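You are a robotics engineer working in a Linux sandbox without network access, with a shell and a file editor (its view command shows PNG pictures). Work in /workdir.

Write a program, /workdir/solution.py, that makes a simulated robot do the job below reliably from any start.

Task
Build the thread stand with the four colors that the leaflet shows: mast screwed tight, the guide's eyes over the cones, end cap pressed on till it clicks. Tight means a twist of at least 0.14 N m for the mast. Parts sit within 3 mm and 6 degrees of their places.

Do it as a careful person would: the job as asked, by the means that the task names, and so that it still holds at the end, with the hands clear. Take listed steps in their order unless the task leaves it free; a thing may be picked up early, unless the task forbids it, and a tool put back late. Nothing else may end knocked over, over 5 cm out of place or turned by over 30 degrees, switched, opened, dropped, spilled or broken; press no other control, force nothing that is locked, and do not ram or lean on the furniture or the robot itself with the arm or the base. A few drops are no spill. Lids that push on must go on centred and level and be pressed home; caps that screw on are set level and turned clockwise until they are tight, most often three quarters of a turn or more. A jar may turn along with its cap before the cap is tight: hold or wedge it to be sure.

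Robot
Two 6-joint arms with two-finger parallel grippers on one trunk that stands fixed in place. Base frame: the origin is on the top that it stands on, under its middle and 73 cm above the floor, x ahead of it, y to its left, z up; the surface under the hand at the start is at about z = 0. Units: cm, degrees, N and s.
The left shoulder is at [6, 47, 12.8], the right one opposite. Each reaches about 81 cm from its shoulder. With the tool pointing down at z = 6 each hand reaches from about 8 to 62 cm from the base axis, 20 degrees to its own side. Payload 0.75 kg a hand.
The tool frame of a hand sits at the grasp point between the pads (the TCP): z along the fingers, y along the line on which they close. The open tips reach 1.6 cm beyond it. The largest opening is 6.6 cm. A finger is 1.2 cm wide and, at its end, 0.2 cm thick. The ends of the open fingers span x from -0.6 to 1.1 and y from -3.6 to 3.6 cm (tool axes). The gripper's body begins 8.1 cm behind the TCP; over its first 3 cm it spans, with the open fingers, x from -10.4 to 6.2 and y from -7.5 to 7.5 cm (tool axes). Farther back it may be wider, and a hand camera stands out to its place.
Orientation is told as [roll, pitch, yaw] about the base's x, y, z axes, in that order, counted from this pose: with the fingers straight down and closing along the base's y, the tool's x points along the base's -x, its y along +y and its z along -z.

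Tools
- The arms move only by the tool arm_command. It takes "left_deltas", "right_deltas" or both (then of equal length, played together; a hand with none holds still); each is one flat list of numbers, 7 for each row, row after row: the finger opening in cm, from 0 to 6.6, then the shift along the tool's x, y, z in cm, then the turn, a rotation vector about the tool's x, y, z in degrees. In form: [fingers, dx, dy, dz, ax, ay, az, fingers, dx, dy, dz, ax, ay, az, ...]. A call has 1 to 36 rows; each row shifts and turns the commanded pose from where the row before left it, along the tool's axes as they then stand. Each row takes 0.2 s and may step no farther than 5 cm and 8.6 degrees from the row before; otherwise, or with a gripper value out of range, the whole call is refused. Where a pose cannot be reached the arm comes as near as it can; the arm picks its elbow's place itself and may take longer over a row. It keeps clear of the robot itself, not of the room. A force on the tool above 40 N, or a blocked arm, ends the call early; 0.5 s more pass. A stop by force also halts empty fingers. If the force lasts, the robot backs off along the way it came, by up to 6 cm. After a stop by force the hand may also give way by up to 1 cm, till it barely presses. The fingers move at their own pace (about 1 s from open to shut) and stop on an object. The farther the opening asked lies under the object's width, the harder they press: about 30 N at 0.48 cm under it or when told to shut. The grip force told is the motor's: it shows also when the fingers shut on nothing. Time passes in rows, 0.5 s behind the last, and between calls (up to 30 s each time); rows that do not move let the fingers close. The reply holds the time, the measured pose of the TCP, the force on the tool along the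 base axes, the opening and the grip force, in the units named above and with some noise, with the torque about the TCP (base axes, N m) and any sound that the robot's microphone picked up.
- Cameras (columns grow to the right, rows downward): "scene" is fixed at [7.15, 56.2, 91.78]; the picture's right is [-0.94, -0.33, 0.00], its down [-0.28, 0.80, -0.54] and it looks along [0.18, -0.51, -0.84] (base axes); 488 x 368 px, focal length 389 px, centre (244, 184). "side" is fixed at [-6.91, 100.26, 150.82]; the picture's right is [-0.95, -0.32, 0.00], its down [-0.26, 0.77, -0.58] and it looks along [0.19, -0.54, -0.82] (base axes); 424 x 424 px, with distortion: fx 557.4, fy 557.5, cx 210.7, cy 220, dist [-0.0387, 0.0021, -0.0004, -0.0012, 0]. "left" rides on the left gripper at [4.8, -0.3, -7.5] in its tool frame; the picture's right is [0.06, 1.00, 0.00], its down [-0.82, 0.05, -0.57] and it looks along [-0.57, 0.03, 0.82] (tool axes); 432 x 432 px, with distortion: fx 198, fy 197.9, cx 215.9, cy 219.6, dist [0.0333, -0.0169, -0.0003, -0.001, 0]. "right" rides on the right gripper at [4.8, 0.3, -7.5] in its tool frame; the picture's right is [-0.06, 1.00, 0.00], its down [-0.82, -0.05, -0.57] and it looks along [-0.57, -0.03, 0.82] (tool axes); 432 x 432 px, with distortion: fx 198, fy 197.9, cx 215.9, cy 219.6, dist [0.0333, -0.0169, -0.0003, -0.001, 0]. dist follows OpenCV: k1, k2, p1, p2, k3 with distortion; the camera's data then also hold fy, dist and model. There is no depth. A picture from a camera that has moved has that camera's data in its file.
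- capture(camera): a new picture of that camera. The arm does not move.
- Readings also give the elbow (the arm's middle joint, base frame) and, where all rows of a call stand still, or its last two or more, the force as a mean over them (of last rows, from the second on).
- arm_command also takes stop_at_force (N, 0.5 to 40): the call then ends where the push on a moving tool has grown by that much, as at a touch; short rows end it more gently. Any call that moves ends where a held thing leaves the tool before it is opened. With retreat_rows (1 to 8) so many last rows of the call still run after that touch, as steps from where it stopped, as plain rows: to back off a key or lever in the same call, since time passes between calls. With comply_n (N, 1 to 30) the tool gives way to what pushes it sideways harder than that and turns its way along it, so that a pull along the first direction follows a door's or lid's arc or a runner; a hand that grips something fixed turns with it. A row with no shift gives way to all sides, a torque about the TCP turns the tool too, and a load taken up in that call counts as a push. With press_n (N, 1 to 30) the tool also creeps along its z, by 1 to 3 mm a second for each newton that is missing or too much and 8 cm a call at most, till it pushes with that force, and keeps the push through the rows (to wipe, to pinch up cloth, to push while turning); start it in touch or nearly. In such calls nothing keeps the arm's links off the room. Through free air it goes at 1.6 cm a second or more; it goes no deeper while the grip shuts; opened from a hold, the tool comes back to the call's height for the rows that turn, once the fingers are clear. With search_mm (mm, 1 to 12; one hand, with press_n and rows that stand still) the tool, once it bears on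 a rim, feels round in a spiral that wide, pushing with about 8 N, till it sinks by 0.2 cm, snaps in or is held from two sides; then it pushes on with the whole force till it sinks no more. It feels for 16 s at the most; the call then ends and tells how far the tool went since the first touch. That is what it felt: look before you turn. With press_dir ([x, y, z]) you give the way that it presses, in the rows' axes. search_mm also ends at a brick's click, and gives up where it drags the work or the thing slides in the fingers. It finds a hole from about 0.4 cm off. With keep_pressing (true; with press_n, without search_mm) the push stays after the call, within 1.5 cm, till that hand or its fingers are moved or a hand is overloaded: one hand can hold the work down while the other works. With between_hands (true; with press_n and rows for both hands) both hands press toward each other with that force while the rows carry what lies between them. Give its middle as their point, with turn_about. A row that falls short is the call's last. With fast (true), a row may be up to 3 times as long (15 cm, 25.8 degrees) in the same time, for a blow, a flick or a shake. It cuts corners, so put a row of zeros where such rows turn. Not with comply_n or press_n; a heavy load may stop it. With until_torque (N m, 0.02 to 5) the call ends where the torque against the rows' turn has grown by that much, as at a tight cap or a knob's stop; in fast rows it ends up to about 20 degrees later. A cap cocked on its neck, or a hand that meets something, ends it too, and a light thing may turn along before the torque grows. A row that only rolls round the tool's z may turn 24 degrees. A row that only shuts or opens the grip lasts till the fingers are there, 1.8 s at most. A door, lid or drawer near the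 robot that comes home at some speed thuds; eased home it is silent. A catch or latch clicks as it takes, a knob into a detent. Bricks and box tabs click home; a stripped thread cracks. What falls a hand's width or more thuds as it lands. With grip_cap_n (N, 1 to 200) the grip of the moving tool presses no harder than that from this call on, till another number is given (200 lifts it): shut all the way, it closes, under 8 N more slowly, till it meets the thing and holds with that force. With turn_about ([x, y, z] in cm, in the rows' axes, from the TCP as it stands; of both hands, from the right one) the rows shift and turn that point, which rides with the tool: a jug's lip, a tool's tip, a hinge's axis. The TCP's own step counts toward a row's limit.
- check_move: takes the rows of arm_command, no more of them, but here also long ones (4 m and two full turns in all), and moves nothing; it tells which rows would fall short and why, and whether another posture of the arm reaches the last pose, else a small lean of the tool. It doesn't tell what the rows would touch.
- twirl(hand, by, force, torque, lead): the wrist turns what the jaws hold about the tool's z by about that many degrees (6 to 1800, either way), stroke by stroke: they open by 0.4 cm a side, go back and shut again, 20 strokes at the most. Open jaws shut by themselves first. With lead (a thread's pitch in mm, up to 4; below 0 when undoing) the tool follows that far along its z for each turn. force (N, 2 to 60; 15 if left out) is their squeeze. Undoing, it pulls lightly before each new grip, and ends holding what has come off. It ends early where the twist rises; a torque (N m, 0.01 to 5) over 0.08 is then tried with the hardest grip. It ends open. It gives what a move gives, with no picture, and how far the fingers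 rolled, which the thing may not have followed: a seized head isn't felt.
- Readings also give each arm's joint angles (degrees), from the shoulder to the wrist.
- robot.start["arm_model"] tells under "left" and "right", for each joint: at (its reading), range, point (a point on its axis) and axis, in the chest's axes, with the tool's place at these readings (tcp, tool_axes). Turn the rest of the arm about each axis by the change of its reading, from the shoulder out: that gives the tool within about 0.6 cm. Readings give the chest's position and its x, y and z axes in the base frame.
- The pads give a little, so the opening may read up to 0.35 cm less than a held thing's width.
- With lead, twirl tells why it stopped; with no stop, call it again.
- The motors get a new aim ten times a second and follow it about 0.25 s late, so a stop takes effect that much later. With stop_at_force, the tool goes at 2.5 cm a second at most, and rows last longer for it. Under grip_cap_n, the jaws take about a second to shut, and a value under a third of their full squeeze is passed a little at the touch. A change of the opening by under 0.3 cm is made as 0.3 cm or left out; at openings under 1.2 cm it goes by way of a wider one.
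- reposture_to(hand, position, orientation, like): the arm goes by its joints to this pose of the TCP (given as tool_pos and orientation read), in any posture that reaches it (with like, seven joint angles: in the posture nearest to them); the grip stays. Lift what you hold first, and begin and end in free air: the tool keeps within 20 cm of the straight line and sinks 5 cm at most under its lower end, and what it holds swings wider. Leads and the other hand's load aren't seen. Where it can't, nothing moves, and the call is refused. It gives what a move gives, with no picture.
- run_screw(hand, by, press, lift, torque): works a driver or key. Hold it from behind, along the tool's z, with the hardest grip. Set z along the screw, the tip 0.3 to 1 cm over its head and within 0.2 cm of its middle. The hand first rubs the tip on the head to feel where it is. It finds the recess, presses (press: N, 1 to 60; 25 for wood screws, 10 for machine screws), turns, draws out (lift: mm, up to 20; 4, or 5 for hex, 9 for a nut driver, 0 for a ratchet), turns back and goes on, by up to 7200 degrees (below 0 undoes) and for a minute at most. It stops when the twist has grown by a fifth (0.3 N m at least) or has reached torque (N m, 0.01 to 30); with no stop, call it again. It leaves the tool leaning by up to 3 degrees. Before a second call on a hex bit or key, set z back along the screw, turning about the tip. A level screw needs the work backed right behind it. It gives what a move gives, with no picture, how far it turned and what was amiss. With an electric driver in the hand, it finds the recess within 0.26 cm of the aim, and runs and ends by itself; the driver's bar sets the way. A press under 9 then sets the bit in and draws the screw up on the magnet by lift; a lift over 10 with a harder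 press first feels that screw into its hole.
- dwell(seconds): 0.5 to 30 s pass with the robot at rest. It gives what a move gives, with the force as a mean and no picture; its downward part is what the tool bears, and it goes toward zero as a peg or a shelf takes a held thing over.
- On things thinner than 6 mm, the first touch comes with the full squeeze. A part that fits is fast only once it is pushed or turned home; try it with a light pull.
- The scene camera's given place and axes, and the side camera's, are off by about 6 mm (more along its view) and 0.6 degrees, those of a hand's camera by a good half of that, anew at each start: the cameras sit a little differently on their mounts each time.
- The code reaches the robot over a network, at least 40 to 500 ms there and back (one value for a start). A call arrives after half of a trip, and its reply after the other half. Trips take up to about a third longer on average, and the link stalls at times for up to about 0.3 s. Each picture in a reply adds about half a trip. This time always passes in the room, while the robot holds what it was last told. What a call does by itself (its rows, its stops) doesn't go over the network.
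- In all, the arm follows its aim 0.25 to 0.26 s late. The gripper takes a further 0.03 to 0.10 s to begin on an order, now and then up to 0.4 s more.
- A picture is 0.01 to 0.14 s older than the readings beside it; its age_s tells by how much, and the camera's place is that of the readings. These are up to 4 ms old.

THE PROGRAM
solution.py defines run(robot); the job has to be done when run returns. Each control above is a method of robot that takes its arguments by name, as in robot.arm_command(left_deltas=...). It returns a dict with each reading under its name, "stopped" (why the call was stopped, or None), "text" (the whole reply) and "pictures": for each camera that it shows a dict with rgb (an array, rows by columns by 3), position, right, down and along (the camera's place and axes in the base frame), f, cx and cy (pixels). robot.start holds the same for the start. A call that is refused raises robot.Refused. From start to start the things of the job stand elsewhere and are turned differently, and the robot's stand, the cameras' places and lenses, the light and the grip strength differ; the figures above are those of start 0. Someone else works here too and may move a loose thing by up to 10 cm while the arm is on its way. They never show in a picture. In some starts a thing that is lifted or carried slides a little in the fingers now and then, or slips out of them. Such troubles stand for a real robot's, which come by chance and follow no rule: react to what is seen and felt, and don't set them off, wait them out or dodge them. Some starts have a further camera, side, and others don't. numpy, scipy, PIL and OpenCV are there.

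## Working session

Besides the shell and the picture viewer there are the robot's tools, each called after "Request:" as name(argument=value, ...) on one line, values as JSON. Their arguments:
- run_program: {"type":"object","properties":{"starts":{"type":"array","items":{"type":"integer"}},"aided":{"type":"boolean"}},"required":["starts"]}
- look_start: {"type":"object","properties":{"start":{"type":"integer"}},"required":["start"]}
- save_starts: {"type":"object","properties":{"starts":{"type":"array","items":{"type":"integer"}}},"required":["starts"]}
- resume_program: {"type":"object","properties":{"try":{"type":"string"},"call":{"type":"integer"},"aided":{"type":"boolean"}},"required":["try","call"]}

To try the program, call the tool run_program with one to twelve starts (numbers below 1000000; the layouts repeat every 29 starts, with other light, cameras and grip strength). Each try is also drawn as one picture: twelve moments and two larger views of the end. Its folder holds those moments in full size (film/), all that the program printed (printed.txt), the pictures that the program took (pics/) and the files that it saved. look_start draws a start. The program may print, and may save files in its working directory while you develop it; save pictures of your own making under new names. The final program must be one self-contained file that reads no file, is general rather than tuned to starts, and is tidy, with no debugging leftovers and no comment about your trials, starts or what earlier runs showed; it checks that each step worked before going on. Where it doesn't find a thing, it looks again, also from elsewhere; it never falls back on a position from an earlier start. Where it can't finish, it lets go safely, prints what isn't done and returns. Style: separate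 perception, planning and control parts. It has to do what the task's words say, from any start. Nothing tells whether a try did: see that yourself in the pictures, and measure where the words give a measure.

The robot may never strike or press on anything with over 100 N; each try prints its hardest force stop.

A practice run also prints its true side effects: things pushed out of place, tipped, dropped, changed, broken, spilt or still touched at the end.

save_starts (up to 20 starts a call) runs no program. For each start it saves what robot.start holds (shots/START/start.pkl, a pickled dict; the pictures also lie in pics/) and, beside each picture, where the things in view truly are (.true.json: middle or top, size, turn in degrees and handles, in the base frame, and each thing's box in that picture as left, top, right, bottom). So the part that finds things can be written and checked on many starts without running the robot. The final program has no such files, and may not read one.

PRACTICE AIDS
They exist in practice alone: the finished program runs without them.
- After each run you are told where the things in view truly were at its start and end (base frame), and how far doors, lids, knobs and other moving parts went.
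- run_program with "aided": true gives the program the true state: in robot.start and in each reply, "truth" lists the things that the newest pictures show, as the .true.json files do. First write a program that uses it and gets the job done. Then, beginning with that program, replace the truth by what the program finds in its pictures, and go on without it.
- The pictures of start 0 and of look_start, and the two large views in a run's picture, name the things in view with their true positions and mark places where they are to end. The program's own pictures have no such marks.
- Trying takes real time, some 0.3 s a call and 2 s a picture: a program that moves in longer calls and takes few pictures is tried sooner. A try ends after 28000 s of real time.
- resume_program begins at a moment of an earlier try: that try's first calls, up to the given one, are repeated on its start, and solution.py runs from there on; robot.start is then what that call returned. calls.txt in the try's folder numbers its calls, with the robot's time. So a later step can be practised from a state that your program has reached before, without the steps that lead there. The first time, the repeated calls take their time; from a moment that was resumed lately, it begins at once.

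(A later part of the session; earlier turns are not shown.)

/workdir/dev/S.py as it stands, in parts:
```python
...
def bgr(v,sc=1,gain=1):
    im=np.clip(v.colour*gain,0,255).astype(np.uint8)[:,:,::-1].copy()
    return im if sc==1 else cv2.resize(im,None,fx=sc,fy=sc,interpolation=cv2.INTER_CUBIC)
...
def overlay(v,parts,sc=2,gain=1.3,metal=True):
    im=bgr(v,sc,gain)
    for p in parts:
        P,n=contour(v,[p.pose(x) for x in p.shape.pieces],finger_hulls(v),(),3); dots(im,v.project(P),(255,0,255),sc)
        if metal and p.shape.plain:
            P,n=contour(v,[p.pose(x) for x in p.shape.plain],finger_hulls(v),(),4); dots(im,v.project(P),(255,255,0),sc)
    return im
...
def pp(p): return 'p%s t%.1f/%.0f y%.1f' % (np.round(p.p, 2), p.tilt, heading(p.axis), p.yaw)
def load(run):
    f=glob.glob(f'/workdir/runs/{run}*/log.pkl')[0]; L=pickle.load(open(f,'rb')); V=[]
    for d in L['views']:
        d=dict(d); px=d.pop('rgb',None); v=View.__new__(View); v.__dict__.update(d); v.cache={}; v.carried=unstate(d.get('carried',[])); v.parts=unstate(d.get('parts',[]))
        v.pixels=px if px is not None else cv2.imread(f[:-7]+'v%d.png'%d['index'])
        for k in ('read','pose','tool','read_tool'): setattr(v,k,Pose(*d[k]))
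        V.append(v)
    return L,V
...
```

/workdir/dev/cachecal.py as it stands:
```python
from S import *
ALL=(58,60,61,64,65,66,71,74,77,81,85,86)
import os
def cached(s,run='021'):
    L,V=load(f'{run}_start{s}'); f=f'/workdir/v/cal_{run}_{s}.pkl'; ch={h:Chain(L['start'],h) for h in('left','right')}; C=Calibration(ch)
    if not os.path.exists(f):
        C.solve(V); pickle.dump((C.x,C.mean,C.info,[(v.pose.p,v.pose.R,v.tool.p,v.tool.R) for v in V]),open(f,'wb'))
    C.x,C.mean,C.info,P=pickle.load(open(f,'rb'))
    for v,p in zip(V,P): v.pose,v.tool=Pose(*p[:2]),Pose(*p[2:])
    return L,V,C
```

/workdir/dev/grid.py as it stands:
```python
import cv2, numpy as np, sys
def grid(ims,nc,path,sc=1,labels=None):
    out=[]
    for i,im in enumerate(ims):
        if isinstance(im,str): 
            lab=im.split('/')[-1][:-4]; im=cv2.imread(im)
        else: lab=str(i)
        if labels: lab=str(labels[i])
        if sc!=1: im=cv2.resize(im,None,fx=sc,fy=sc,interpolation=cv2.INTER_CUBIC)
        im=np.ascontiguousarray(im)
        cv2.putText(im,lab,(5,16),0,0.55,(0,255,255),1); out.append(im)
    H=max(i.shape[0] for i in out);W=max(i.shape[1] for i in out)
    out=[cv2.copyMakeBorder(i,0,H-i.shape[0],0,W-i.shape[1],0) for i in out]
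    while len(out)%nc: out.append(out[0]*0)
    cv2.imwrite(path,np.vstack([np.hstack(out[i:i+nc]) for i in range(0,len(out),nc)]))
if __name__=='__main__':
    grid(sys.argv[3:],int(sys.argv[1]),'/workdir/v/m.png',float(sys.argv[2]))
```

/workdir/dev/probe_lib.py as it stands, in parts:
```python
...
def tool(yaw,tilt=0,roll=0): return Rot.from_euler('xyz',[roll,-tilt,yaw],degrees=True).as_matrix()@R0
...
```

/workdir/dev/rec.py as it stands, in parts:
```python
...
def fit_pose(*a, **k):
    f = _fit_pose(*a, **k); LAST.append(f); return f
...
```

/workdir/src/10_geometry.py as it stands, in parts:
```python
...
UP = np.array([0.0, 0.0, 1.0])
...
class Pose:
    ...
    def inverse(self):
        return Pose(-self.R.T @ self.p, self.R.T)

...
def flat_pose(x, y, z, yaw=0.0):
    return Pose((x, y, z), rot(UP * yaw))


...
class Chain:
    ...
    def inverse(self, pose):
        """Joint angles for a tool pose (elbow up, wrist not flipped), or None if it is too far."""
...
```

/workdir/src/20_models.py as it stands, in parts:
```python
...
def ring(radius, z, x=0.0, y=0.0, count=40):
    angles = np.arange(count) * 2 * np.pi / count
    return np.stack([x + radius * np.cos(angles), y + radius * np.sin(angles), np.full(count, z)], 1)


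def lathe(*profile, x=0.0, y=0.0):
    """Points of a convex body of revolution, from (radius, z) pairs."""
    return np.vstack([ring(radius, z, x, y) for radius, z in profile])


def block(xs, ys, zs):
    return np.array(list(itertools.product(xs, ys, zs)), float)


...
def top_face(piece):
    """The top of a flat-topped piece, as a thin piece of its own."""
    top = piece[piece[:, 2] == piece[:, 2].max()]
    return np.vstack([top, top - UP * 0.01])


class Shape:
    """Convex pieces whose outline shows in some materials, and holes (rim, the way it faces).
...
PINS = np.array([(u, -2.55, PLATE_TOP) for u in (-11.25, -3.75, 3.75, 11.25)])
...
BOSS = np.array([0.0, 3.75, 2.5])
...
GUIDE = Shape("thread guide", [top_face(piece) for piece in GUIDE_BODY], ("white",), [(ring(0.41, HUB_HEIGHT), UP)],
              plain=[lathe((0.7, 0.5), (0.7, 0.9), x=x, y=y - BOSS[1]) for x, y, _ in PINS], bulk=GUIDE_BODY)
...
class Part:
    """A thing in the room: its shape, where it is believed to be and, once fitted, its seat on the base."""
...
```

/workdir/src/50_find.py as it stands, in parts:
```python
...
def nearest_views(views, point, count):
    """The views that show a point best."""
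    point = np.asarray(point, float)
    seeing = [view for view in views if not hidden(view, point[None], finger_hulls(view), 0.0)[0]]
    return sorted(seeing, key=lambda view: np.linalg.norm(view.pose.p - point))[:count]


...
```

```bash
cd /workdir && cat dev/exp3.py; cat dev/S.py; cat dev/t50.py; cat dev/t49.py
```

```text
import pickle
def steer(arm,q,point,w):
    tool,axes,joints=arm.chain.forward(q); w=np.array(w,float)
    return w[:,None]*np.linalg.pinv(Chain.jacobian(axes,joints,tool(point))[3:]*w)
VAR={'A':([0,1,1,1,1,0],[0,1,1,1,1,0],1.0,True),'B':([0,1,1,1,1,0],[0,1,1,1,1,0],.65,True),'C':([0,1,1,1,1,0],[0,.02,.02,1,1,0],.8,True),
     'D':([1,1,1,.02,.02,0],[0,.02,.02,1,1,0],.8,False),'E':([1,1,1,.02,.02,0],[1,.02,.02,1,1,0],.8,False)}
def run(robot):
    H=Hands(robot); a=H.left; log=[]; rng=np.random.default_rng(1)
    H.follow({x:joint_path([x.q,x.solve(mirrored(x,(24,28,33,-35,0)))]) for x in H.arms})
    H.follow({a:joint_path([a.q,a.solve(tool_pose((17,5,28),-60))])})
    for rep in range(2):
      for spot,foot,lean in(((17,-1,22),19.6,10),((17,-7,12),2.4,10),((17,11,12),2.4,10),((17,3,25),1.5,8)):
        for name,(wv,wl,gain,centre) in VAR.items():
          for k in range(2):
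            top=tool_pose(np.array(spot)+rng.uniform(-1,1,3),-70,lean); point=top.local(top.p-UP*foot); goal=top(point)
            H.follow({a:a.line(a.pose,top.raised(3).shifted(rng.uniform(-.3,.3,3)))})
            q=a.solve(top); down=steer(a,q,point,wv)@-UP
            a.play=a.PLAY.copy(); H.follow({a:np.array([a.q,q-1.6*down,q-.6*down])},1.0); T=[]
            if centre: a.way[[0,5]]=0
            for n in range(12):
                miss=a.pose(point)-goal
                if miss[2]<-.55: T.append((miss,0)); break
                dz=0 if np.hypot(*miss[:2])>.1 and -.05<miss[2]<.4 and sum(t[1]==0 for t in T)<3 else .25
                T.append((miss,dz)); step=steer(a,a.q,point,wv)@(-UP*dz); L=steer(a,a.q,point,wl); Jm=Chain.jacobian(*a.chain.forward(a.q)[1:],a.pose(point))[3:]
                side=-gain*miss*[1,1,0]
                if wl[1]<.5: w=np.array(wl)*(np.array(wl)>.5); step=step+w*(np.linalg.pinv(Jm[:2]*w)@side[:2])
                else: step=step+L@side
                a.play=a.PLAY.copy(); H.follow({a:np.array([a.q,a.q+step])},2.0)
            log.append((name,spot,T,unit((goal-a.chain.shoulder)*[1,1,0]))); pickle.dump(log,open('exp.pkl','wb'))
import sys,glob,pickle,time; sys.path.insert(0,'/workdir/dev')
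for _f in sorted(glob.glob('/workdir/src/*.py')): exec(compile(open(_f).read(),_f,'exec'))
from grid import grid
np.set_printoptions(suppress=True,linewidth=200,precision=2)
def rpose(st,h): return Pose(st[h+'_tool_pos'],Rotation.from_euler('xyz',st[h+'_orientation'],degrees=True).as_matrix()@TOOL_DOWN)
def probe_views(run):
    L=pickle.load(open(run+'/log.pkl','rb')); st=L[0]['r']; ch={h:Chain(st,h) for h in('left','right')}; V=[]
    for e in L:
        if e['kind']=='cap' and e['c'] in ch:
            h=e['c']; v=View(e['r']['pictures'][h],h,np.array(e['state'][h+'_joint angles'])[Chain.JOINTS],rpose(e['state'],h),e['state'][h+'_opening']); v.balance(np.ones(3)); V.append(v)
    return ch,V

def shot_views(s):
    st=pickle.load(open(f'/workdir/shots/{s}/start.pkl','rb')); ch={h:Chain(st,h) for h in('left','right')}; V=[]
    for h in ch:
        v=View(st['pictures'][h],h,np.array(st[h+'_joint angles'])[Chain.JOINTS],rpose(st,h),st[h+'_opening']); v.balance(np.ones(3)); V.append(v)
    return ch,V
def bgr(v,sc=1,gain=1):
    im=np.clip(v.colour*gain,0,255).astype(np.uint8)[:,:,::-1].copy()
    return im if sc==1 else cv2.resize(im,None,fx=sc,fy=sc,interpolation=cv2.INTER_CUBIC)
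def dots(im,uv,col,sc=1):
    for u in np.reshape(uv,(-1,2)):
        x,y=np.round((u+.5)*sc-.5).astype(int)
        if 0<=x<im.shape[1] and 0<=y<im.shape[0]: im[y:y+1+(sc>1.5),x:x+1+(sc>1.5)]=col
def overlay(v,parts,sc=2,gain=1.3,metal=True):
    im=bgr(v,sc,gain)
    for p in parts:
        P,n=contour(v,[p.pose(x) for x in p.shape.pieces],finger_hulls(v),(),3); dots(im,v.project(P),(255,0,255),sc)
        if metal and p.shape.plain:
            P,n=contour(v,[p.pose(x) for x in p.shape.plain],finger_hulls(v),(),4); dots(im,v.project(P),(255,255,0),sc)
    return im
def zoom(v,parts,at,half=60,n=380,gain=1.3):
    c=v.project(np.array(at,float)); sc=n/2/half
    M=np.array([[sc,0,n/2-c[0]*sc],[0,sc,n/2-c[1]*sc]]); im=cv2.warpAffine(bgr(v,1,gain),M,(n,n),flags=cv2.INTER_CUBIC)
    for p in parts:
        for pcs,h,col in ((p.shape.pieces,p.shape.holes,(255,0,255)),(p.shape.plain,[],(255,255,0))):
            if pcs: P,_=contour(v,[p.pose(x) for x in pcs],finger_hulls(v)); dots(im,(v.project(P)-c)*sc+n/2,col,1)
    return im
SHAPES={s.name:s for s in INVENTORY}
def unstate(l):
    out=[]
    for n,p,s in l: out.append(Part(SHAPES[n],Pose(*p))); out[-1].seat=s and Pose(*s)
    return out
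def pp(p): return 'p%s t%.1f/%.0f y%.1f' % (np.round(p.p, 2), p.tilt, heading(p.axis), p.yaw)
def load(run):
    f=glob.glob(f'/workdir/runs/{run}*/log.pkl')[0]; L=pickle.load(open(f,'rb')); V=[]
    for d in L['views']:
        d=dict(d); px=d.pop('rgb',None); v=View.__new__(View); v.__dict__.update(d); v.cache={}; v.carried=unstate(d.get('carried',[])); v.parts=unstate(d.get('parts',[]))
        v.pixels=px if px is not None else cv2.imread(f[:-7]+'v%d.png'%d['index'])
        for k in ('read','pose','tool','read_tool'): setattr(v,k,Pose(*d[k]))
        V.append(v)
    return L,V
def recal(run):
    L,V=load(run); ch={h:Chain(L['start'],h) for h in('left','right')}; C=Calibration(ch); q=C.solve(V); return L,V,C,q
from S import *
L,V=load(sys.argv[1]); ims=[]
for i in sys.argv[2:]:
    v=V[int(i)]; im=overlay(v,[p for p in v.parts+v.carried if p.shape is not LEAFLET],1.5,1.2); cv2.putText(im,i,(5,20),0,.7,(0,255,255),2); ims.append(im)
while len(ims)%3: ims.append(ims[0]*0)
cv2.imwrite('/workdir/v/m.png',np.vstack([np.hstack(ims[i:i+3]) for i in range(0,len(ims),3)]))
from S import *
log=sum([pickle.load(open(f,'rb')) for f in glob.glob(f'/workdir/runs/{sys.argv[1]}*/exp.pkl')],[])
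for name in dict.fromkeys(x[0] for x in log):
  for spot in list(dict.fromkeys(x[1] for x in log))+[None]:
    X=[];lag=[];first=[];n=[];A=[]
    for nm,sp,T,rad in log:
        if nm!=name or spot not in(sp,None): continue
        B=np.array([rad,cross(UP,rad),UP]); M=np.array([B@t[0] for t in T]); dz=np.array([t[1] for t in T]); first.append(M[0]); n.append(len(T))
        i=np.argmax(M[:,2]<-.1); 
        if i>0: s=(M[i-1,2]+.1)/(M[i-1,2]-M[i,2]); X.append(M[i-1]+s*(M[i]-M[i-1]))
        lag+=list(np.diff(M[:,2])+dz[:-1]); A+=list(M[1:,:2])
    X=np.array(X); r=np.hypot(X[:,0],X[:,1]); first=np.array(first)
    print(name,spot,'cross rms',np.sqrt((X[:,:2]**2).mean(0)),'<.1: %.2f max %.2f'%((r<.1).mean(),r.max()),'all',np.sqrt(np.mean(np.square(A),0)),'lag %.2f %.2f max %.2f'%(np.mean(lag),np.std(lag),max(lag)),'first',first.mean(0),first.std(0),'n %.1f'%np.mean(n))
```

```bash
cd /workdir && python3 - <<'E'
import json,glob
t=json.load(open(sorted(glob.glob('shots/0/pics/*scene*.true.json'))[0]))
for x in (t if isinstance(t,list) else t.get('things',t)):
    print(json.dumps(x)[:260])
E
ls runs | tail -20; ls shots | wc -l; grep -n "GUIDE\|guide" runs/023_start9/note.txt | head -40
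```

```text
{"name": "cone stand base", "centre": [20.6, 3.8, 4.6], "size": [30.0, 11.8, 7.8], "yaw": 110.0, "tilt": 6, "foot_top_z": [-0.1, 9.3], "box": [238, 148, 282, 245]}
{"name": "cone holder", "centre": [42.8, 38.9, 3.0], "size": [5.3, 5.0, 4.1], "yaw": 33.0, "tilt": 0, "foot_top_z": [0.9, 5.0], "box": [114, 280, 137, 303]}
{"name": "cone holder", "centre": [26.0, 32.8, 3.0], "size": [5.3, 5.0, 4.1], "yaw": -90.0, "tilt": 0, "foot_top_z": [0.9, 5.0], "box": [190, 280, 212, 303]}
{"name": "cone holder", "centre": [34.8, 24.0, 3.0], "size": [5.3, 5.0, 4.1], "yaw": -90.0, "tilt": 0, "foot_top_z": [0.9, 5.0], "box": [172, 235, 193, 257]}
{"name": "cone holder", "centre": [34.8, 32.8, 3.0], "size": [5.3, 5.0, 4.1], "yaw": -90.0, "tilt": 0, "foot_top_z": [0.9, 5.0], "box": [156, 267, 178, 290]}
{"name": "blue thread cone", "centre": [35.3, -37.1, 6.1], "size": [5.6, 5.3, 10.4], "yaw": -91.0, "tilt": 0, "foot_top_z": [0.9, 11.3], "box": [249, 58, 266, 92]}
{"name": "white thread cone", "centre": [26.0, -19.5, 6.1], "size": [5.6, 5.3, 10.4], "yaw": -90.0, "tilt": 0, "foot_top_z": [0.9, 11.3], "box": [259, 104, 277, 139]}
{"name": "black thread cone", "centre": [26.0, -37.5, 6.1], "size": [5.6, 5.3, 10.4], "yaw": -90.0, "tilt": 0, "foot_top_z": [0.9, 11.3], "box": [278, 64, 293, 98]}
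{"name": "beige thread cone", "centre": [35.0, -19.5, 6.1], "size": [5.6, 5.3, 10.4], "yaw": -90.0, "tilt": 0, "foot_top_z": [0.9, 11.3], "box": [231, 96, 249, 131]}
{"name": "thread guide", "centre": [43.2, 2.0, 1.6], "size": [24.4, 8.3, 1.4], "yaw": -90.0, "tilt": 0, "foot_top_z": [0.9, 2.3], "box": [175, 162, 198, 208]}
{"name": "mast", "centre": [27.0, 41.8, 13.8], "size": [2.6, 2.6, 22.5], "yaw": -90.0, "tilt": 0, "foot_top_z": [2.5, 25.0], "box": [158, 292, 185, 330]}
{"name": "end cap", "centre": [33.7, 43.9, 1.9], "size": [2.2, 2.2, 2.0], "yaw": 61.0, "tilt": 0, "foot_top_z": [0.9, 2.9], "box": [144, 319, 155, 331]}
{"name": "green work board", "centre": [34.5, 2.0, 0.5], "size": [90.0, 27.0, 0.9], "yaw": -90.0, "tilt": 0, "foot_top_z": [0.0, 0.9], "box": [89, 70, 303, 360]}
{"name": "red thread cone", "centre": [26.0, -28.5, 6.1], "size": [5.6, 5.3, 10.4], "yaw": -90.0, "tilt": 0, "foot_top_z": [0.9, 11.3], "box": [269, 83, 285, 118]}
{"name": "leaflet", "centre": [60.9, 11.4, 13.3], "size": [42.0, 19.3, 26.5], "yaw": -86.0, "tilt": 0, "foot_top_z": [0.0, 26.5], "box": [10, 54, 174, 257]}
{"name": "peg block", "centre": [27.0, 41.8, 2.5], "size": [6.0, 6.0, 3.2], "yaw": -90.0, "tilt": 0, "foot_top_z": [0.9, 4.1], "box": [163, 308, 198, 345]}
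021_start77
021_start81
021_start85
021_start86
022_start0
022_start12
022_start61
022_start9
023_start0
023_start12
023_start9
024_start0
024_start12
025_start0
025_start12
026_start12
027_start12
027_start9
028_start12
028_start9
39
25:   thread guide p[46.44  6.45  0.96] t0.9/-150 y-90.5 
462:STEP 9 thread guide MB 267
463:PICK thread guide left lean 10 p[46.44  6.45  0.96] t0.9/-150 y-90.5 q [48. 45. 59. -9. 69. 50.]
466: refit thread guide v63 1 p[46.53  6.45  0.95] t0.9/-150 y-90.5 moved [ 0.1   0.   -0.02] 0.68/213 0.79/242 
497: refit thread guide v67 1 p[33.73  6.52 23.98] t0.7/-167 y-90.1 moved [-0.11 -0.03  0.23] 0.58/179 0.66/206 
499:SEATED thread guide p[ 0.02 -0.33  0.31] t0.6/-78 y0.6
523: refit thread guide v73 1 p[33.51  6.64 24.31] t7.4/0 y-90.1 moved [-0.24  0.08  0.33] 0.71/207 0.77/212 
```

```bash
cd /workdir && cat > dev/t51.py <<'E'
from S import *
L,V=load('023_start9'); L2,V2=load('023_start12')
ims=[]
for v in (V[63],V[64],V[66],V[67],V2[79],V2[86]):
    ims.append(bgr(v,1.5,1.1)); cv2.putText(ims[-1],str(v.index),(5,20),0,.7,(0,255,255),2)
cv2.imwrite('/workdir/v/m.png',np.vstack([np.hstack(ims[:3]),np.hstack(ims[3:])]))
E
cd dev && python3 t51.py
```

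```text
(no output)
```

View /workdir/v/m.png

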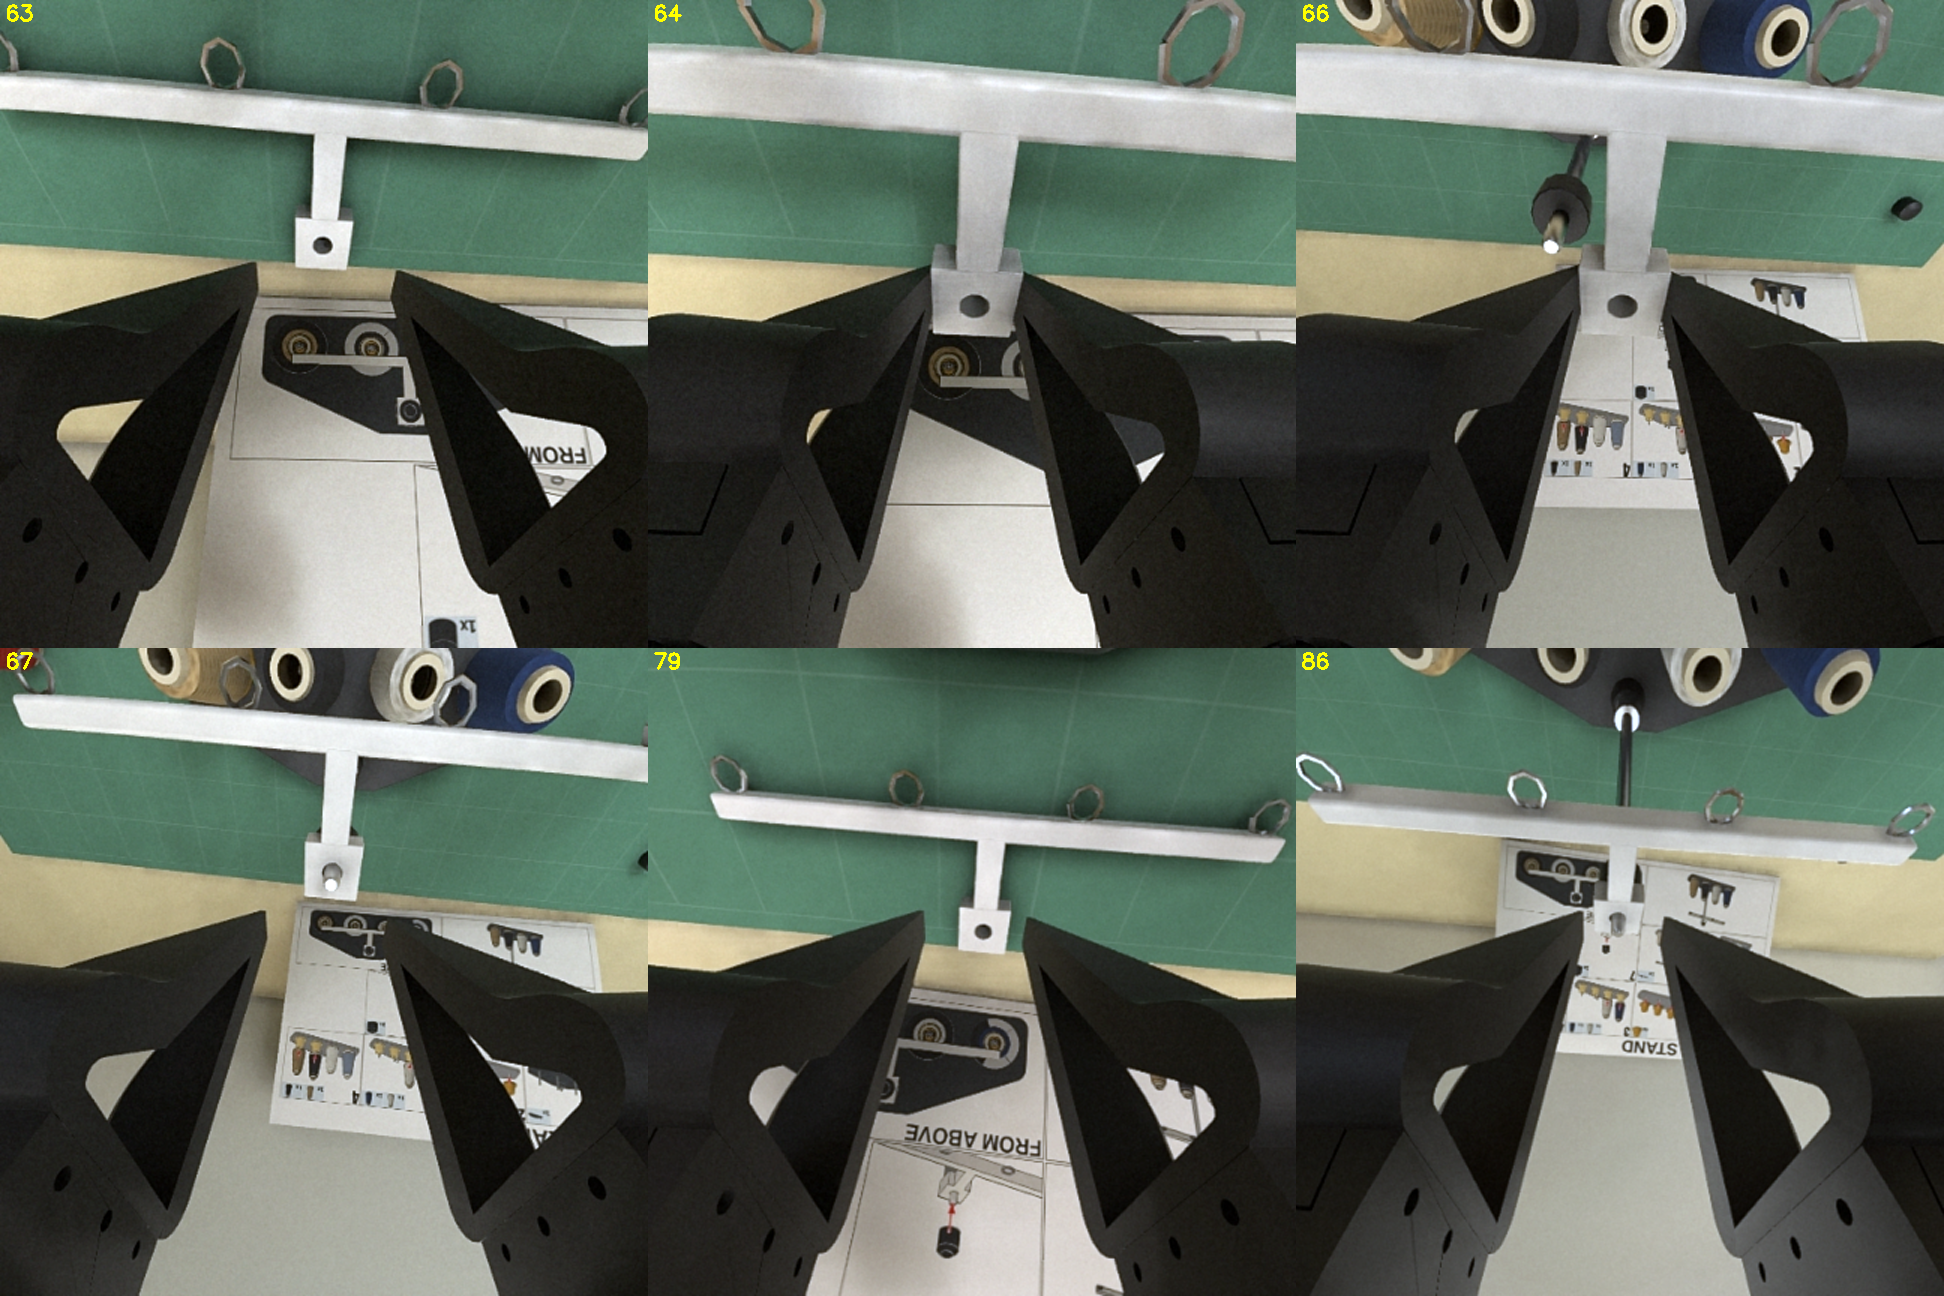

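```bash
cd /workdir && cat > dev/t51.py <<'E'
from S import *
L,V=load('023_start9'); L2,V2=load('023_start12')
def crop(v,x,y,w=150,h=110,s=4): return cv2.resize(bgr(v,1,1.1)[y:y+h,x:x+w],None,fx=s,fy=s,interpolation=cv2.INTER_CUBIC)
ims=[crop(V[63],130,75),crop(V[63],282,30),crop(V[64],140,120),crop(V2[79],0,50),crop(V2[86],140,85),crop(V2[86],0,50)]
cv2.imwrite('/workdir/v/m.png',np.vstack([np.hstack(ims[:3]),np.hstack(ims[3:])]))
E
cd dev && python3 t51.py
```

```text
(no output)
```

View /workdir/v/m.png

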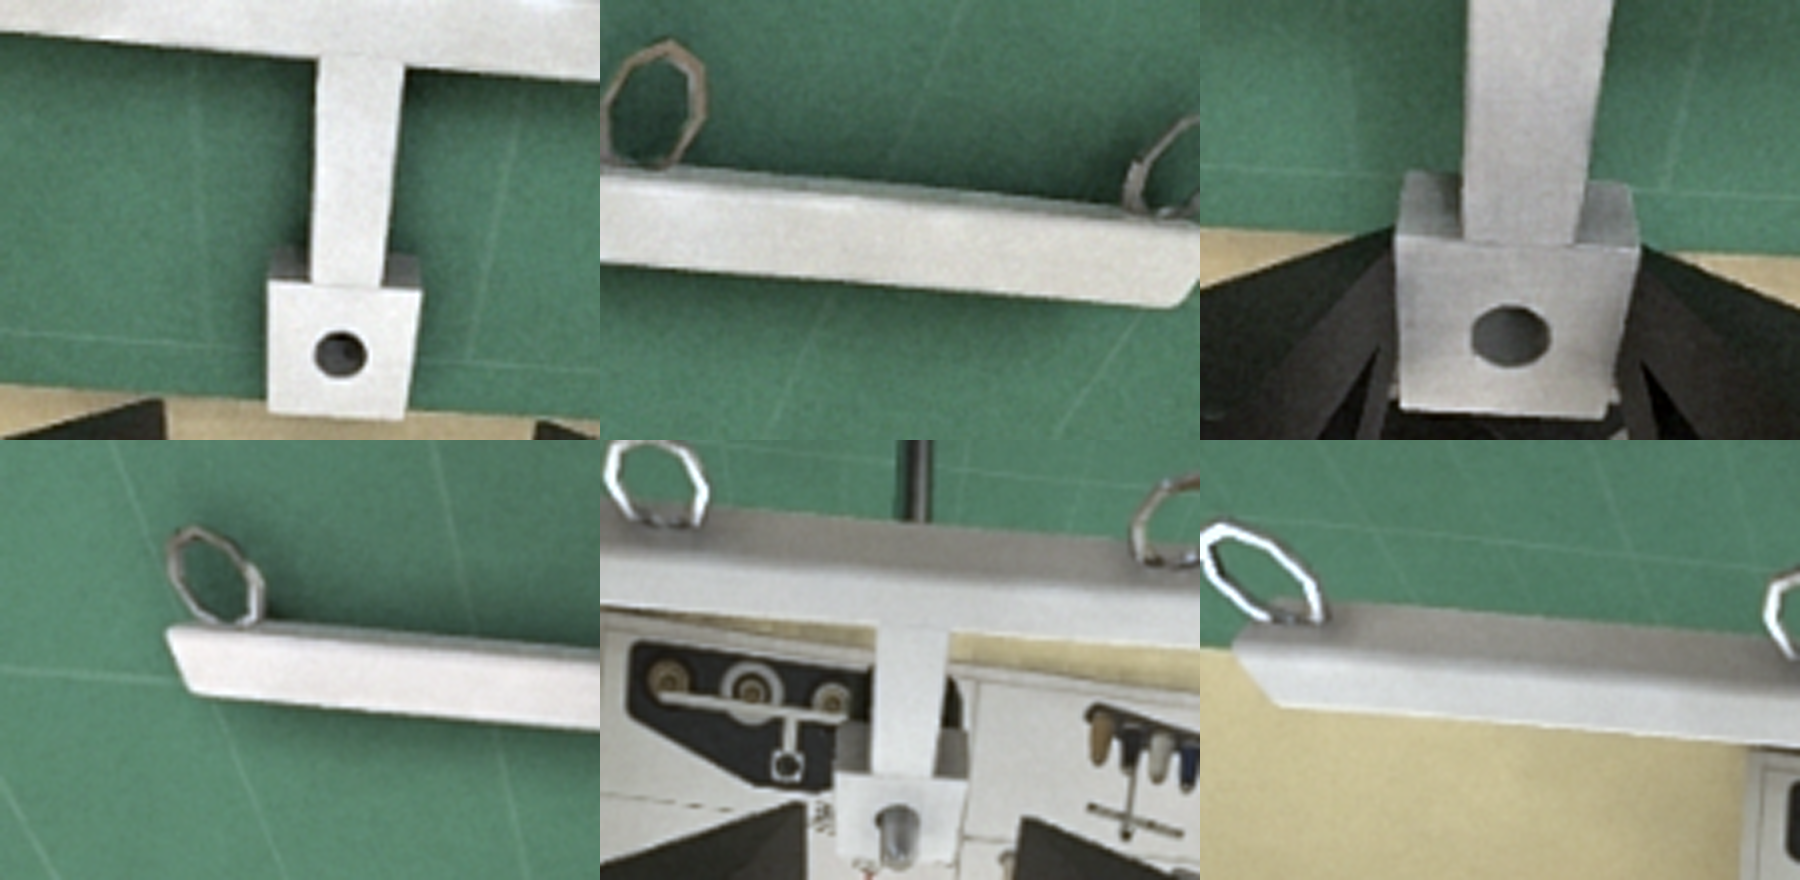

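```bash
cd /workdir && grep -n "guide\| load \|THREAD\|INSERT\|PUTDOWN" runs/023_start12/note.txt | sed -n '/STEP 9/,$p' | head -40 | cut -c1-190; cat > dev/t52.py <<'E'
from S import *
L,V=load('023_start9'); L2,V2=load('023_start12')
def bar(hx,y0,y1,z0,z1,r):
    a=np.radians([0,30,60,90]); P=[]
    for sy,y in((-1,y0+r),(1,y1-r)):
        for sz,z in((-1,z0+r),(1,z1-r)):
            P+=[(x,y+sy*r*np.cos(t),z+sz*r*np.sin(t)) for t in a for x in(-hx,hx)]
    return np.array(P)
def make(p):
    body=[block((-1.3,1.3),(-1.3,1.3),(0,1.4)),block((-p['sw'],p['sw']),(-4.9,0),(p['sz0'],p['sz1'])),bar(p['hx'],p['y0'],p['y1'],p['z0'],p['z1'],p['r'])]
    return Shape('g',body,('white',),[(ring(p['hr'],1.4),UP)],plain=[lathe((0.7,1.1),(0.7,1.3),x=x,y=y-BOSS[1]) for x,y,_ in PINS])
items=[]
for v in [V[i] for i in (64,65,66,67,73)]+[V2[i] for i in range(76,87)]:
    g=[p for p in v.carried if p.shape is GUIDE]
    if not g: g=[p for p in v.parts if p.shape is GUIDE and p.pose.p[2]>10]
    if g: items.append([v,g[0].pose]); v.carried=[]
print([i[0].index for i in items])
p=dict(sw=.6,sz0=0,sz1=1.4,hx=11.95,y0=-5.4,y1=-4.4,z0=0,z1=1.4,r=.15,hr=.41)
def score(p,keep=False,reaches=(3,2)):
    s=make(p); F=[fit_pose([v],s,pose,(5,5,5,.5,.5,.5),reaches=reaches) for v,pose in items]
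    if keep:
        for it,f in zip(items,F): it[1]=f.pose
        print(np.array([f.share for f in F]))
    return np.mean([f.grade for f in F])
score(p,True,(12,8,5,3,2)); best=score(p,True)
for d in(.2,.1,.05,.025):
    for k in p:
        for s in(1,-1):
            while True:
                q=dict(p); q[k]+=s*d
                if q['r']<.01: break
                g=score(q)
                if g>best+1e-3: best,p=g,q
                else: break
    best=score(p,True); print(d,best,{k:round(x,3) for k,x in p.items()})
for v,pose in items: print(v.index,pp(v.tool.inverse()@pose),pp(pose))
s=make(p); ims=[overlay(v,[Part(s,pose)],1.5,1.1) for v,pose in [items[i] for i in (0,3,4,5,-2,-1)]]
cv2.imwrite('/workdir/v/m.png',np.vstack([np.hstack(ims[:3]),np.hstack(ims[3:])]))
E
cd dev && time python3 t52.py
```

```text
540:STEP 9 thread guide MB 265
541:PICK thread guide left lean 0 p[46.07  2.04  0.9 ] t0.0/-164 y-89.8 q [50. 57. 36.  0. 87. 51.]
544: refit thread guide v79 1 p[46.1   2.01  0.88] t0.0/-170 y-89.8 moved [ 0.03 -0.03 -0.01] 0.71/234 0.68/224 
551: load v80 slid [ 0.   -0.1  -0.01] turned [-0.4  -0.57 -0.19] 0.54/94 WIDE
552:PUTDOWN left p[40.43 26.01  2.59] t179.2/-158 y-179.8
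555: load v81 slid [-0.01  0.02  0.04] turned [-0.21 -0.13 -0.12] 0.54/95 WIDE
561: refit thread guide v82 1 p[43.48 26.02  0.88] t0.0/112 y-89.9 moved [-0.07 -0.09 -0.02] 0.66/217 0.64/211 
562:PICK thread guide left lean 30 p[43.48 26.02  0.88] t0.0/112 y-89.9 q [ 40.  10. 125. -43.  28.  76.]
565: refit thread guide v83 1 p[43.41 26.02  0.89] t0.0/162 y-90.0 moved [-0.07 -0.    0.01] 0.83/257 
572: load v84 slid [-0.04  0.35 -0.07] turned [ 0.41 -0.19 -0.07] 0.49/73 WIDE
573:INSERT left q [ 72.  26.  53. -28.  92.  70.]
576: load v85 slid [ 0. -0.  0.] turned [-0.  0. -0.] 0.40/60 WIDE
585:THREAD True foot [ 0.11 -0.04  0.02] entry 2.55
589: refit thread guide v86 1 p[33.5   1.97 23.76] t0.0/-67 y-89.7 moved [0. 0. 0.] 0.46/140 0.52/162 FAILED
590:TROUBLE the thread guide is not where it was put ['do', 'fit', 'outer', 'insert', 'release']
611: refit thread guide v89 2 p[33.5   1.97 23.76] t0.0/-67 y-89.7 moved [0. 0. 0.] 0.48/162 0.52/181 FAILED
627:TROUBLE there is no thread guide that can be brought to its seat ['outer', 'persist', 'do', 'fit', 'grasp']
665:TROUBLE there is no thread guide that can be brought to its seat ['outer', 'persist', 'do', 'fit', 'grasp']
703:TROUBLE there is no thread guide that can be brought to its seat ['outer', 'persist', 'do', 'fit', 'grasp']
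741:TROUBLE there is no thread guide that can be brought to its seat ['outer', 'persist', 'do', 'fit', 'grasp']
779:TROUBLE there is no thread guide that can be brought to its seat ['outer', 'persist', 'do', 'fit', 'grasp']
780:TROUBLE gave up on the thread guide ['<module>', 'run', 'run', 'outer', 'persist']
[64, 65, 66, 67, 73, 80, 81, 84, 85, 86]
[0.9  0.78 0.79 0.94 0.94 0.97 0.96 0.87 0.68 0.84]
[0.9  0.78 0.79 0.94 0.95 0.97 0.96 0.87 0.68 0.83]
[0.91 0.79 0.78 0.94 0.95 0.96 0.96 0.87 0.69 0.83]
0.2 0.8260521842875403 {'sw': 0.6, 'sz0': 0.2, 'sz1': 1.2, 'hx': 11.95, 'y0': -5.4, 'y1': -4.4, 'z0': 0, 'z1': 1.4, 'r': 0.15, 'hr': 0.41}
[0.91 0.79 0.78 0.94 0.95 0.94 0.95 0.87 0.69 0.83]
0.1 0.8253016682157736 {'sw': 0.6, 'sz0': 0.2, 'sz1': 1.2, 'hx': 11.95, 'y0': -5.4, 'y1': -4.4, 'z0': 0, 'z1': 1.4, 'r': 0.15, 'hr': 0.41}
[0.94 0.84 0.85 0.96 0.96 0.98 0.99 0.87 0.68 0.84]
0.05 0.8540219543684687 {'sw': 0.6, 'sz0': 0.2, 'sz1': 1.25, 'hx': 11.95, 'y0': -5.4, 'y1': -4.4, 'z0': 0, 'z1': 1.4, 'r': 0.15, 'hr': 0.46}
[0.94 0.84 0.85 0.96 0.96 0.98 0.99 0.87 0.68 0.84]
0.025 0.8542368620512771 {'sw': 0.6, 'sz0': 0.2, 'sz1': 1.25, 'hx': 11.95, 'y0': -5.4, 'y1': -4.4, 'z0': 0, 'z1': 1.4, 'r': 0.15, 'hr': 0.46}
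64 p[0.34 0.05 1.79] t170.0/180 y-89.9 p[46.47  6.35  4.31] t0.3/-128 y-90.8
65 p[0.34 0.05 1.78] t170.1/180 y-90.0 p[33.8   6.86 28.49] t0.5/129 y-90.6
66 p[0.32 0.1  1.8 ] t170.1/180 y-89.9 p[33.91  9.25 28.03] t0.2/15 y-90.6
67 p[0.9  0.5  8.23] t172.5/-144 y-89.5 p[33.95  6.5  23.73] t5.3/177 y-90.2
73 p[ 1.13 -0.05  7.47] t174.3/-167 y-105.4 p[33.97  6.5  23.73] t5.1/179 y-90.1
80 p[-3.08 -0.03  1.64] t179.0/0 y-89.9 p[45.82  1.8   4.97] t0.6/-161 y-90.0
81 p[-3.09  0.    1.65] t179.0/8 y-89.9 p[43.69 25.98  4.91] t0.7/123 y-89.9
84 p[-1.7   0.04  3.14] t151.2/-179 y-89.6 p[43.55 26.58  4.74] t0.7/-118 y-89.2
85 p[-1.62 -0.04  3.14] t151.1/-180 y-89.7 p[33.8   1.94 28.88] t0.5/-82 y-88.8
86 p[-1.51 -0.09  9.17] t155.5/-180 y-89.5 p[33.73  1.94 23.73] t5.4/-177 y-88.6
real	0m11.120s
user	0m10.895s
sys	0m0.273s
```

```bash
cd /workdir && cat > dev/t53.py <<'E'
from S import *
def bar(hx,y0,y1,z0,z1,r):
    return np.vstack([block((-hx,hx),(y0+c,y1-c),(z0+d,z1-d)) for c,d in((0,r),(r,0))])
body=[block((-1.3,1.3),(-1.3,1.3),(0,1.4)),block((-.6,.6),(-4.9,0),(.1,1.3)),bar(11.95,-5.4,-4.4,0,1.4,.1)]
eyes=[lathe((0.7,1.1),(0.7,1.3),x=x,y=y-BOSS[1]) for x,y,_ in PINS]
full=Shape('g',body,('white',),[(ring(.46,1.4),UP)],plain=eyes)
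top=Shape('g',[top_face(b) for b in body],('white',),[(ring(.46,1.4),UP)],plain=eyes)
ims=[]
for run in ['023_start9','023_start12','023_start0']+[r.split('/')[-1] for r in sorted(glob.glob('/workdir/runs/021_*'))]:
    try: L,V=load(run)
    except Exception as e: print(run,e); continue
    g=[p for v in V for p in v.parts if p.shape is GUIDE]
    if not g: continue
    sets=[nearest_views(V[:18],g[0].middle,7)]; poses=[g[0].pose]
    for i in {'023_start9':[63],'023_start12':[79,82,83]}.get(run,[]):
        sets.append([V[i]]); poses.append([p for p in V[i].parts if p.shape is GUIDE][0].pose)
    for vs,pose in zip(sets,poses):
        print(run,len(vs),end=' ')
        for s in(GUIDE,full,top):
            f=fit_pose(vs,s,flat_pose(*pose.p[:2],.9,pose.yaw),(.05,.05,5,1,1,.03)); print('| %.2f'%f.share,f.pose.p,'%.1f'%f.pose.yaw,end=' ')
        print()
E
cd dev && time python3 t53.py
```

```text
023_start9 7 | 0.96 [46.41  6.42  0.91] -90.7 | 0.67 [46.45  6.42  0.93] -90.7 | 0.95 [46.41  6.42  0.93] -90.7 
023_start9 1 | 0.67 [46.52  6.44  0.89] -90.6 | 0.91 [46.51  6.44  0.87] -90.5 | 0.67 [46.56  6.44  0.88] -90.6 
023_start12 7 | 0.95 [46.02  2.04  0.9 ] -89.8 | 0.72 [46.05  2.05  0.91] -89.8 | 0.96 [46.01  2.05  0.91] -89.7 
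023_start12 1 | 0.72 [46.1   2.01  0.89] -89.8 | 0.92 [46.09  2.01  0.87] -89.8 | 0.64 [46.15  2.01  0.87] -89.8 
023_start12 1 | 0.66 [43.48 26.02  0.88] -89.9 | 0.90 [43.46 26.03  0.87] -89.9 | 0.64 [43.52 26.03  0.87] -89.9 
023_start12 1 | 0.83 [43.39 26.02  0.91] -90.0 | 0.83 [43.49 26.03  0.86] -90.0 | 0.60 [43.45 26.03  0.89] -90.0 
023_start0 7 | 0.96 [45.51  1.95  0.89] -90.3 | 0.69 [45.55  1.95  0.9 ] -90.3 | 0.95 [45.52  1.95  0.91] -90.2 
real	0m3.447s
user	0m3.275s
sys	0m0.309s
```

```bash
cd /workdir && sed -i "s/^top=.*/top=Shape('g',body,('white','slate'),[(ring(.46,1.4),UP)],plain=eyes)/" dev/t53.py && cd dev && python3 t53.py; ls /workdir/runs/021_start77 | head; ls /workdir/dev; cat /workdir/dev/t33.py
```

```text
023_start9 7 | 0.96 [46.41  6.42  0.91] -90.7 | 0.67 [46.45  6.42  0.93] -90.7 | 0.72 [46.46  6.42  0.93] -90.7 
023_start9 1 | 0.67 [46.52  6.44  0.89] -90.6 | 0.91 [46.51  6.44  0.87] -90.5 | 0.95 [46.51  6.44  0.87] -90.5 
023_start12 7 | 0.95 [46.02  2.04  0.9 ] -89.8 | 0.72 [46.05  2.05  0.91] -89.8 | 0.77 [46.05  2.05  0.91] -89.8 
023_start12 1 | 0.72 [46.1   2.01  0.89] -89.8 | 0.92 [46.09  2.01  0.87] -89.8 | 0.96 [46.09  2.01  0.87] -89.8 
023_start12 1 | 0.66 [43.48 26.02  0.88] -89.9 | 0.90 [43.46 26.03  0.87] -89.9 | 0.93 [43.46 26.03  0.87] -89.9 
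023_start12 1 | 0.83 [43.39 26.02  0.91] -90.0 | 0.83 [43.49 26.03  0.86] -90.0 | 0.96 [43.52 26.03  0.84] -90.0 
023_start0 7 | 0.96 [45.51  1.95  0.89] -90.3 | 0.69 [45.55  1.95  0.9 ] -90.3 | 0.73 [45.55  1.95  0.91] -90.3 
calls.txt
film
film.png
log.pkl
note.txt
pics
printed.txt
solution.py
J.py
P.py
S.py
board.py
build.py
cachecal.py
cell0.py
dbg.py
dbg2.py
dry.py
e1.py
e2.py
e3.py
e4.py
e5.py
e6.py
e7.py
e8.py
ecommon.py
exp1.py
exp2.py
exp3.py
fake.py
gaps.py
geo.py
grid.py
gridfit.py
kin.py
leaf0.py
mont.py
n.sh
poses.pkl
probe_lib.py
rec.py
rec_old.py
shapefit.py
showcaps.py
t1.py
t10.py
t11.py
t12.py
t13.py
t14.py
t15.py
t16.py
t17.py
t18.py
t19.py
t2.py
t20.py
t21.py
t22.py
t23.py
t24.py
t25.py
t26.py
t27.py
t28.py
t29.py
t3.py
t30.py
t31.py
t32.py
t33.py
t4.py
t40.py
t41.py
t42.py
t43.py
t44.py
t45.py
t46.py
t47.py
t48.py
t49.py
t5.py
t50.py
t51.py
t52.py
t53.py
t6.py
t7.py
t8.py
t9.py
truth.py
truthparts.py
from cachecal import *
import resource
for s in map(int,sys.argv[1:]):
    L,V,C=cached(s); r=Room(C); t=time.time(); r.take_stock(V)
    print(s,len(r.parts),'%.0fs'%(time.time()-t),read_colours(V,r.parts[0].pose,r.parts),resource.getrusage(resource.RUSAGE_SELF).ru_maxrss//1024)
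```

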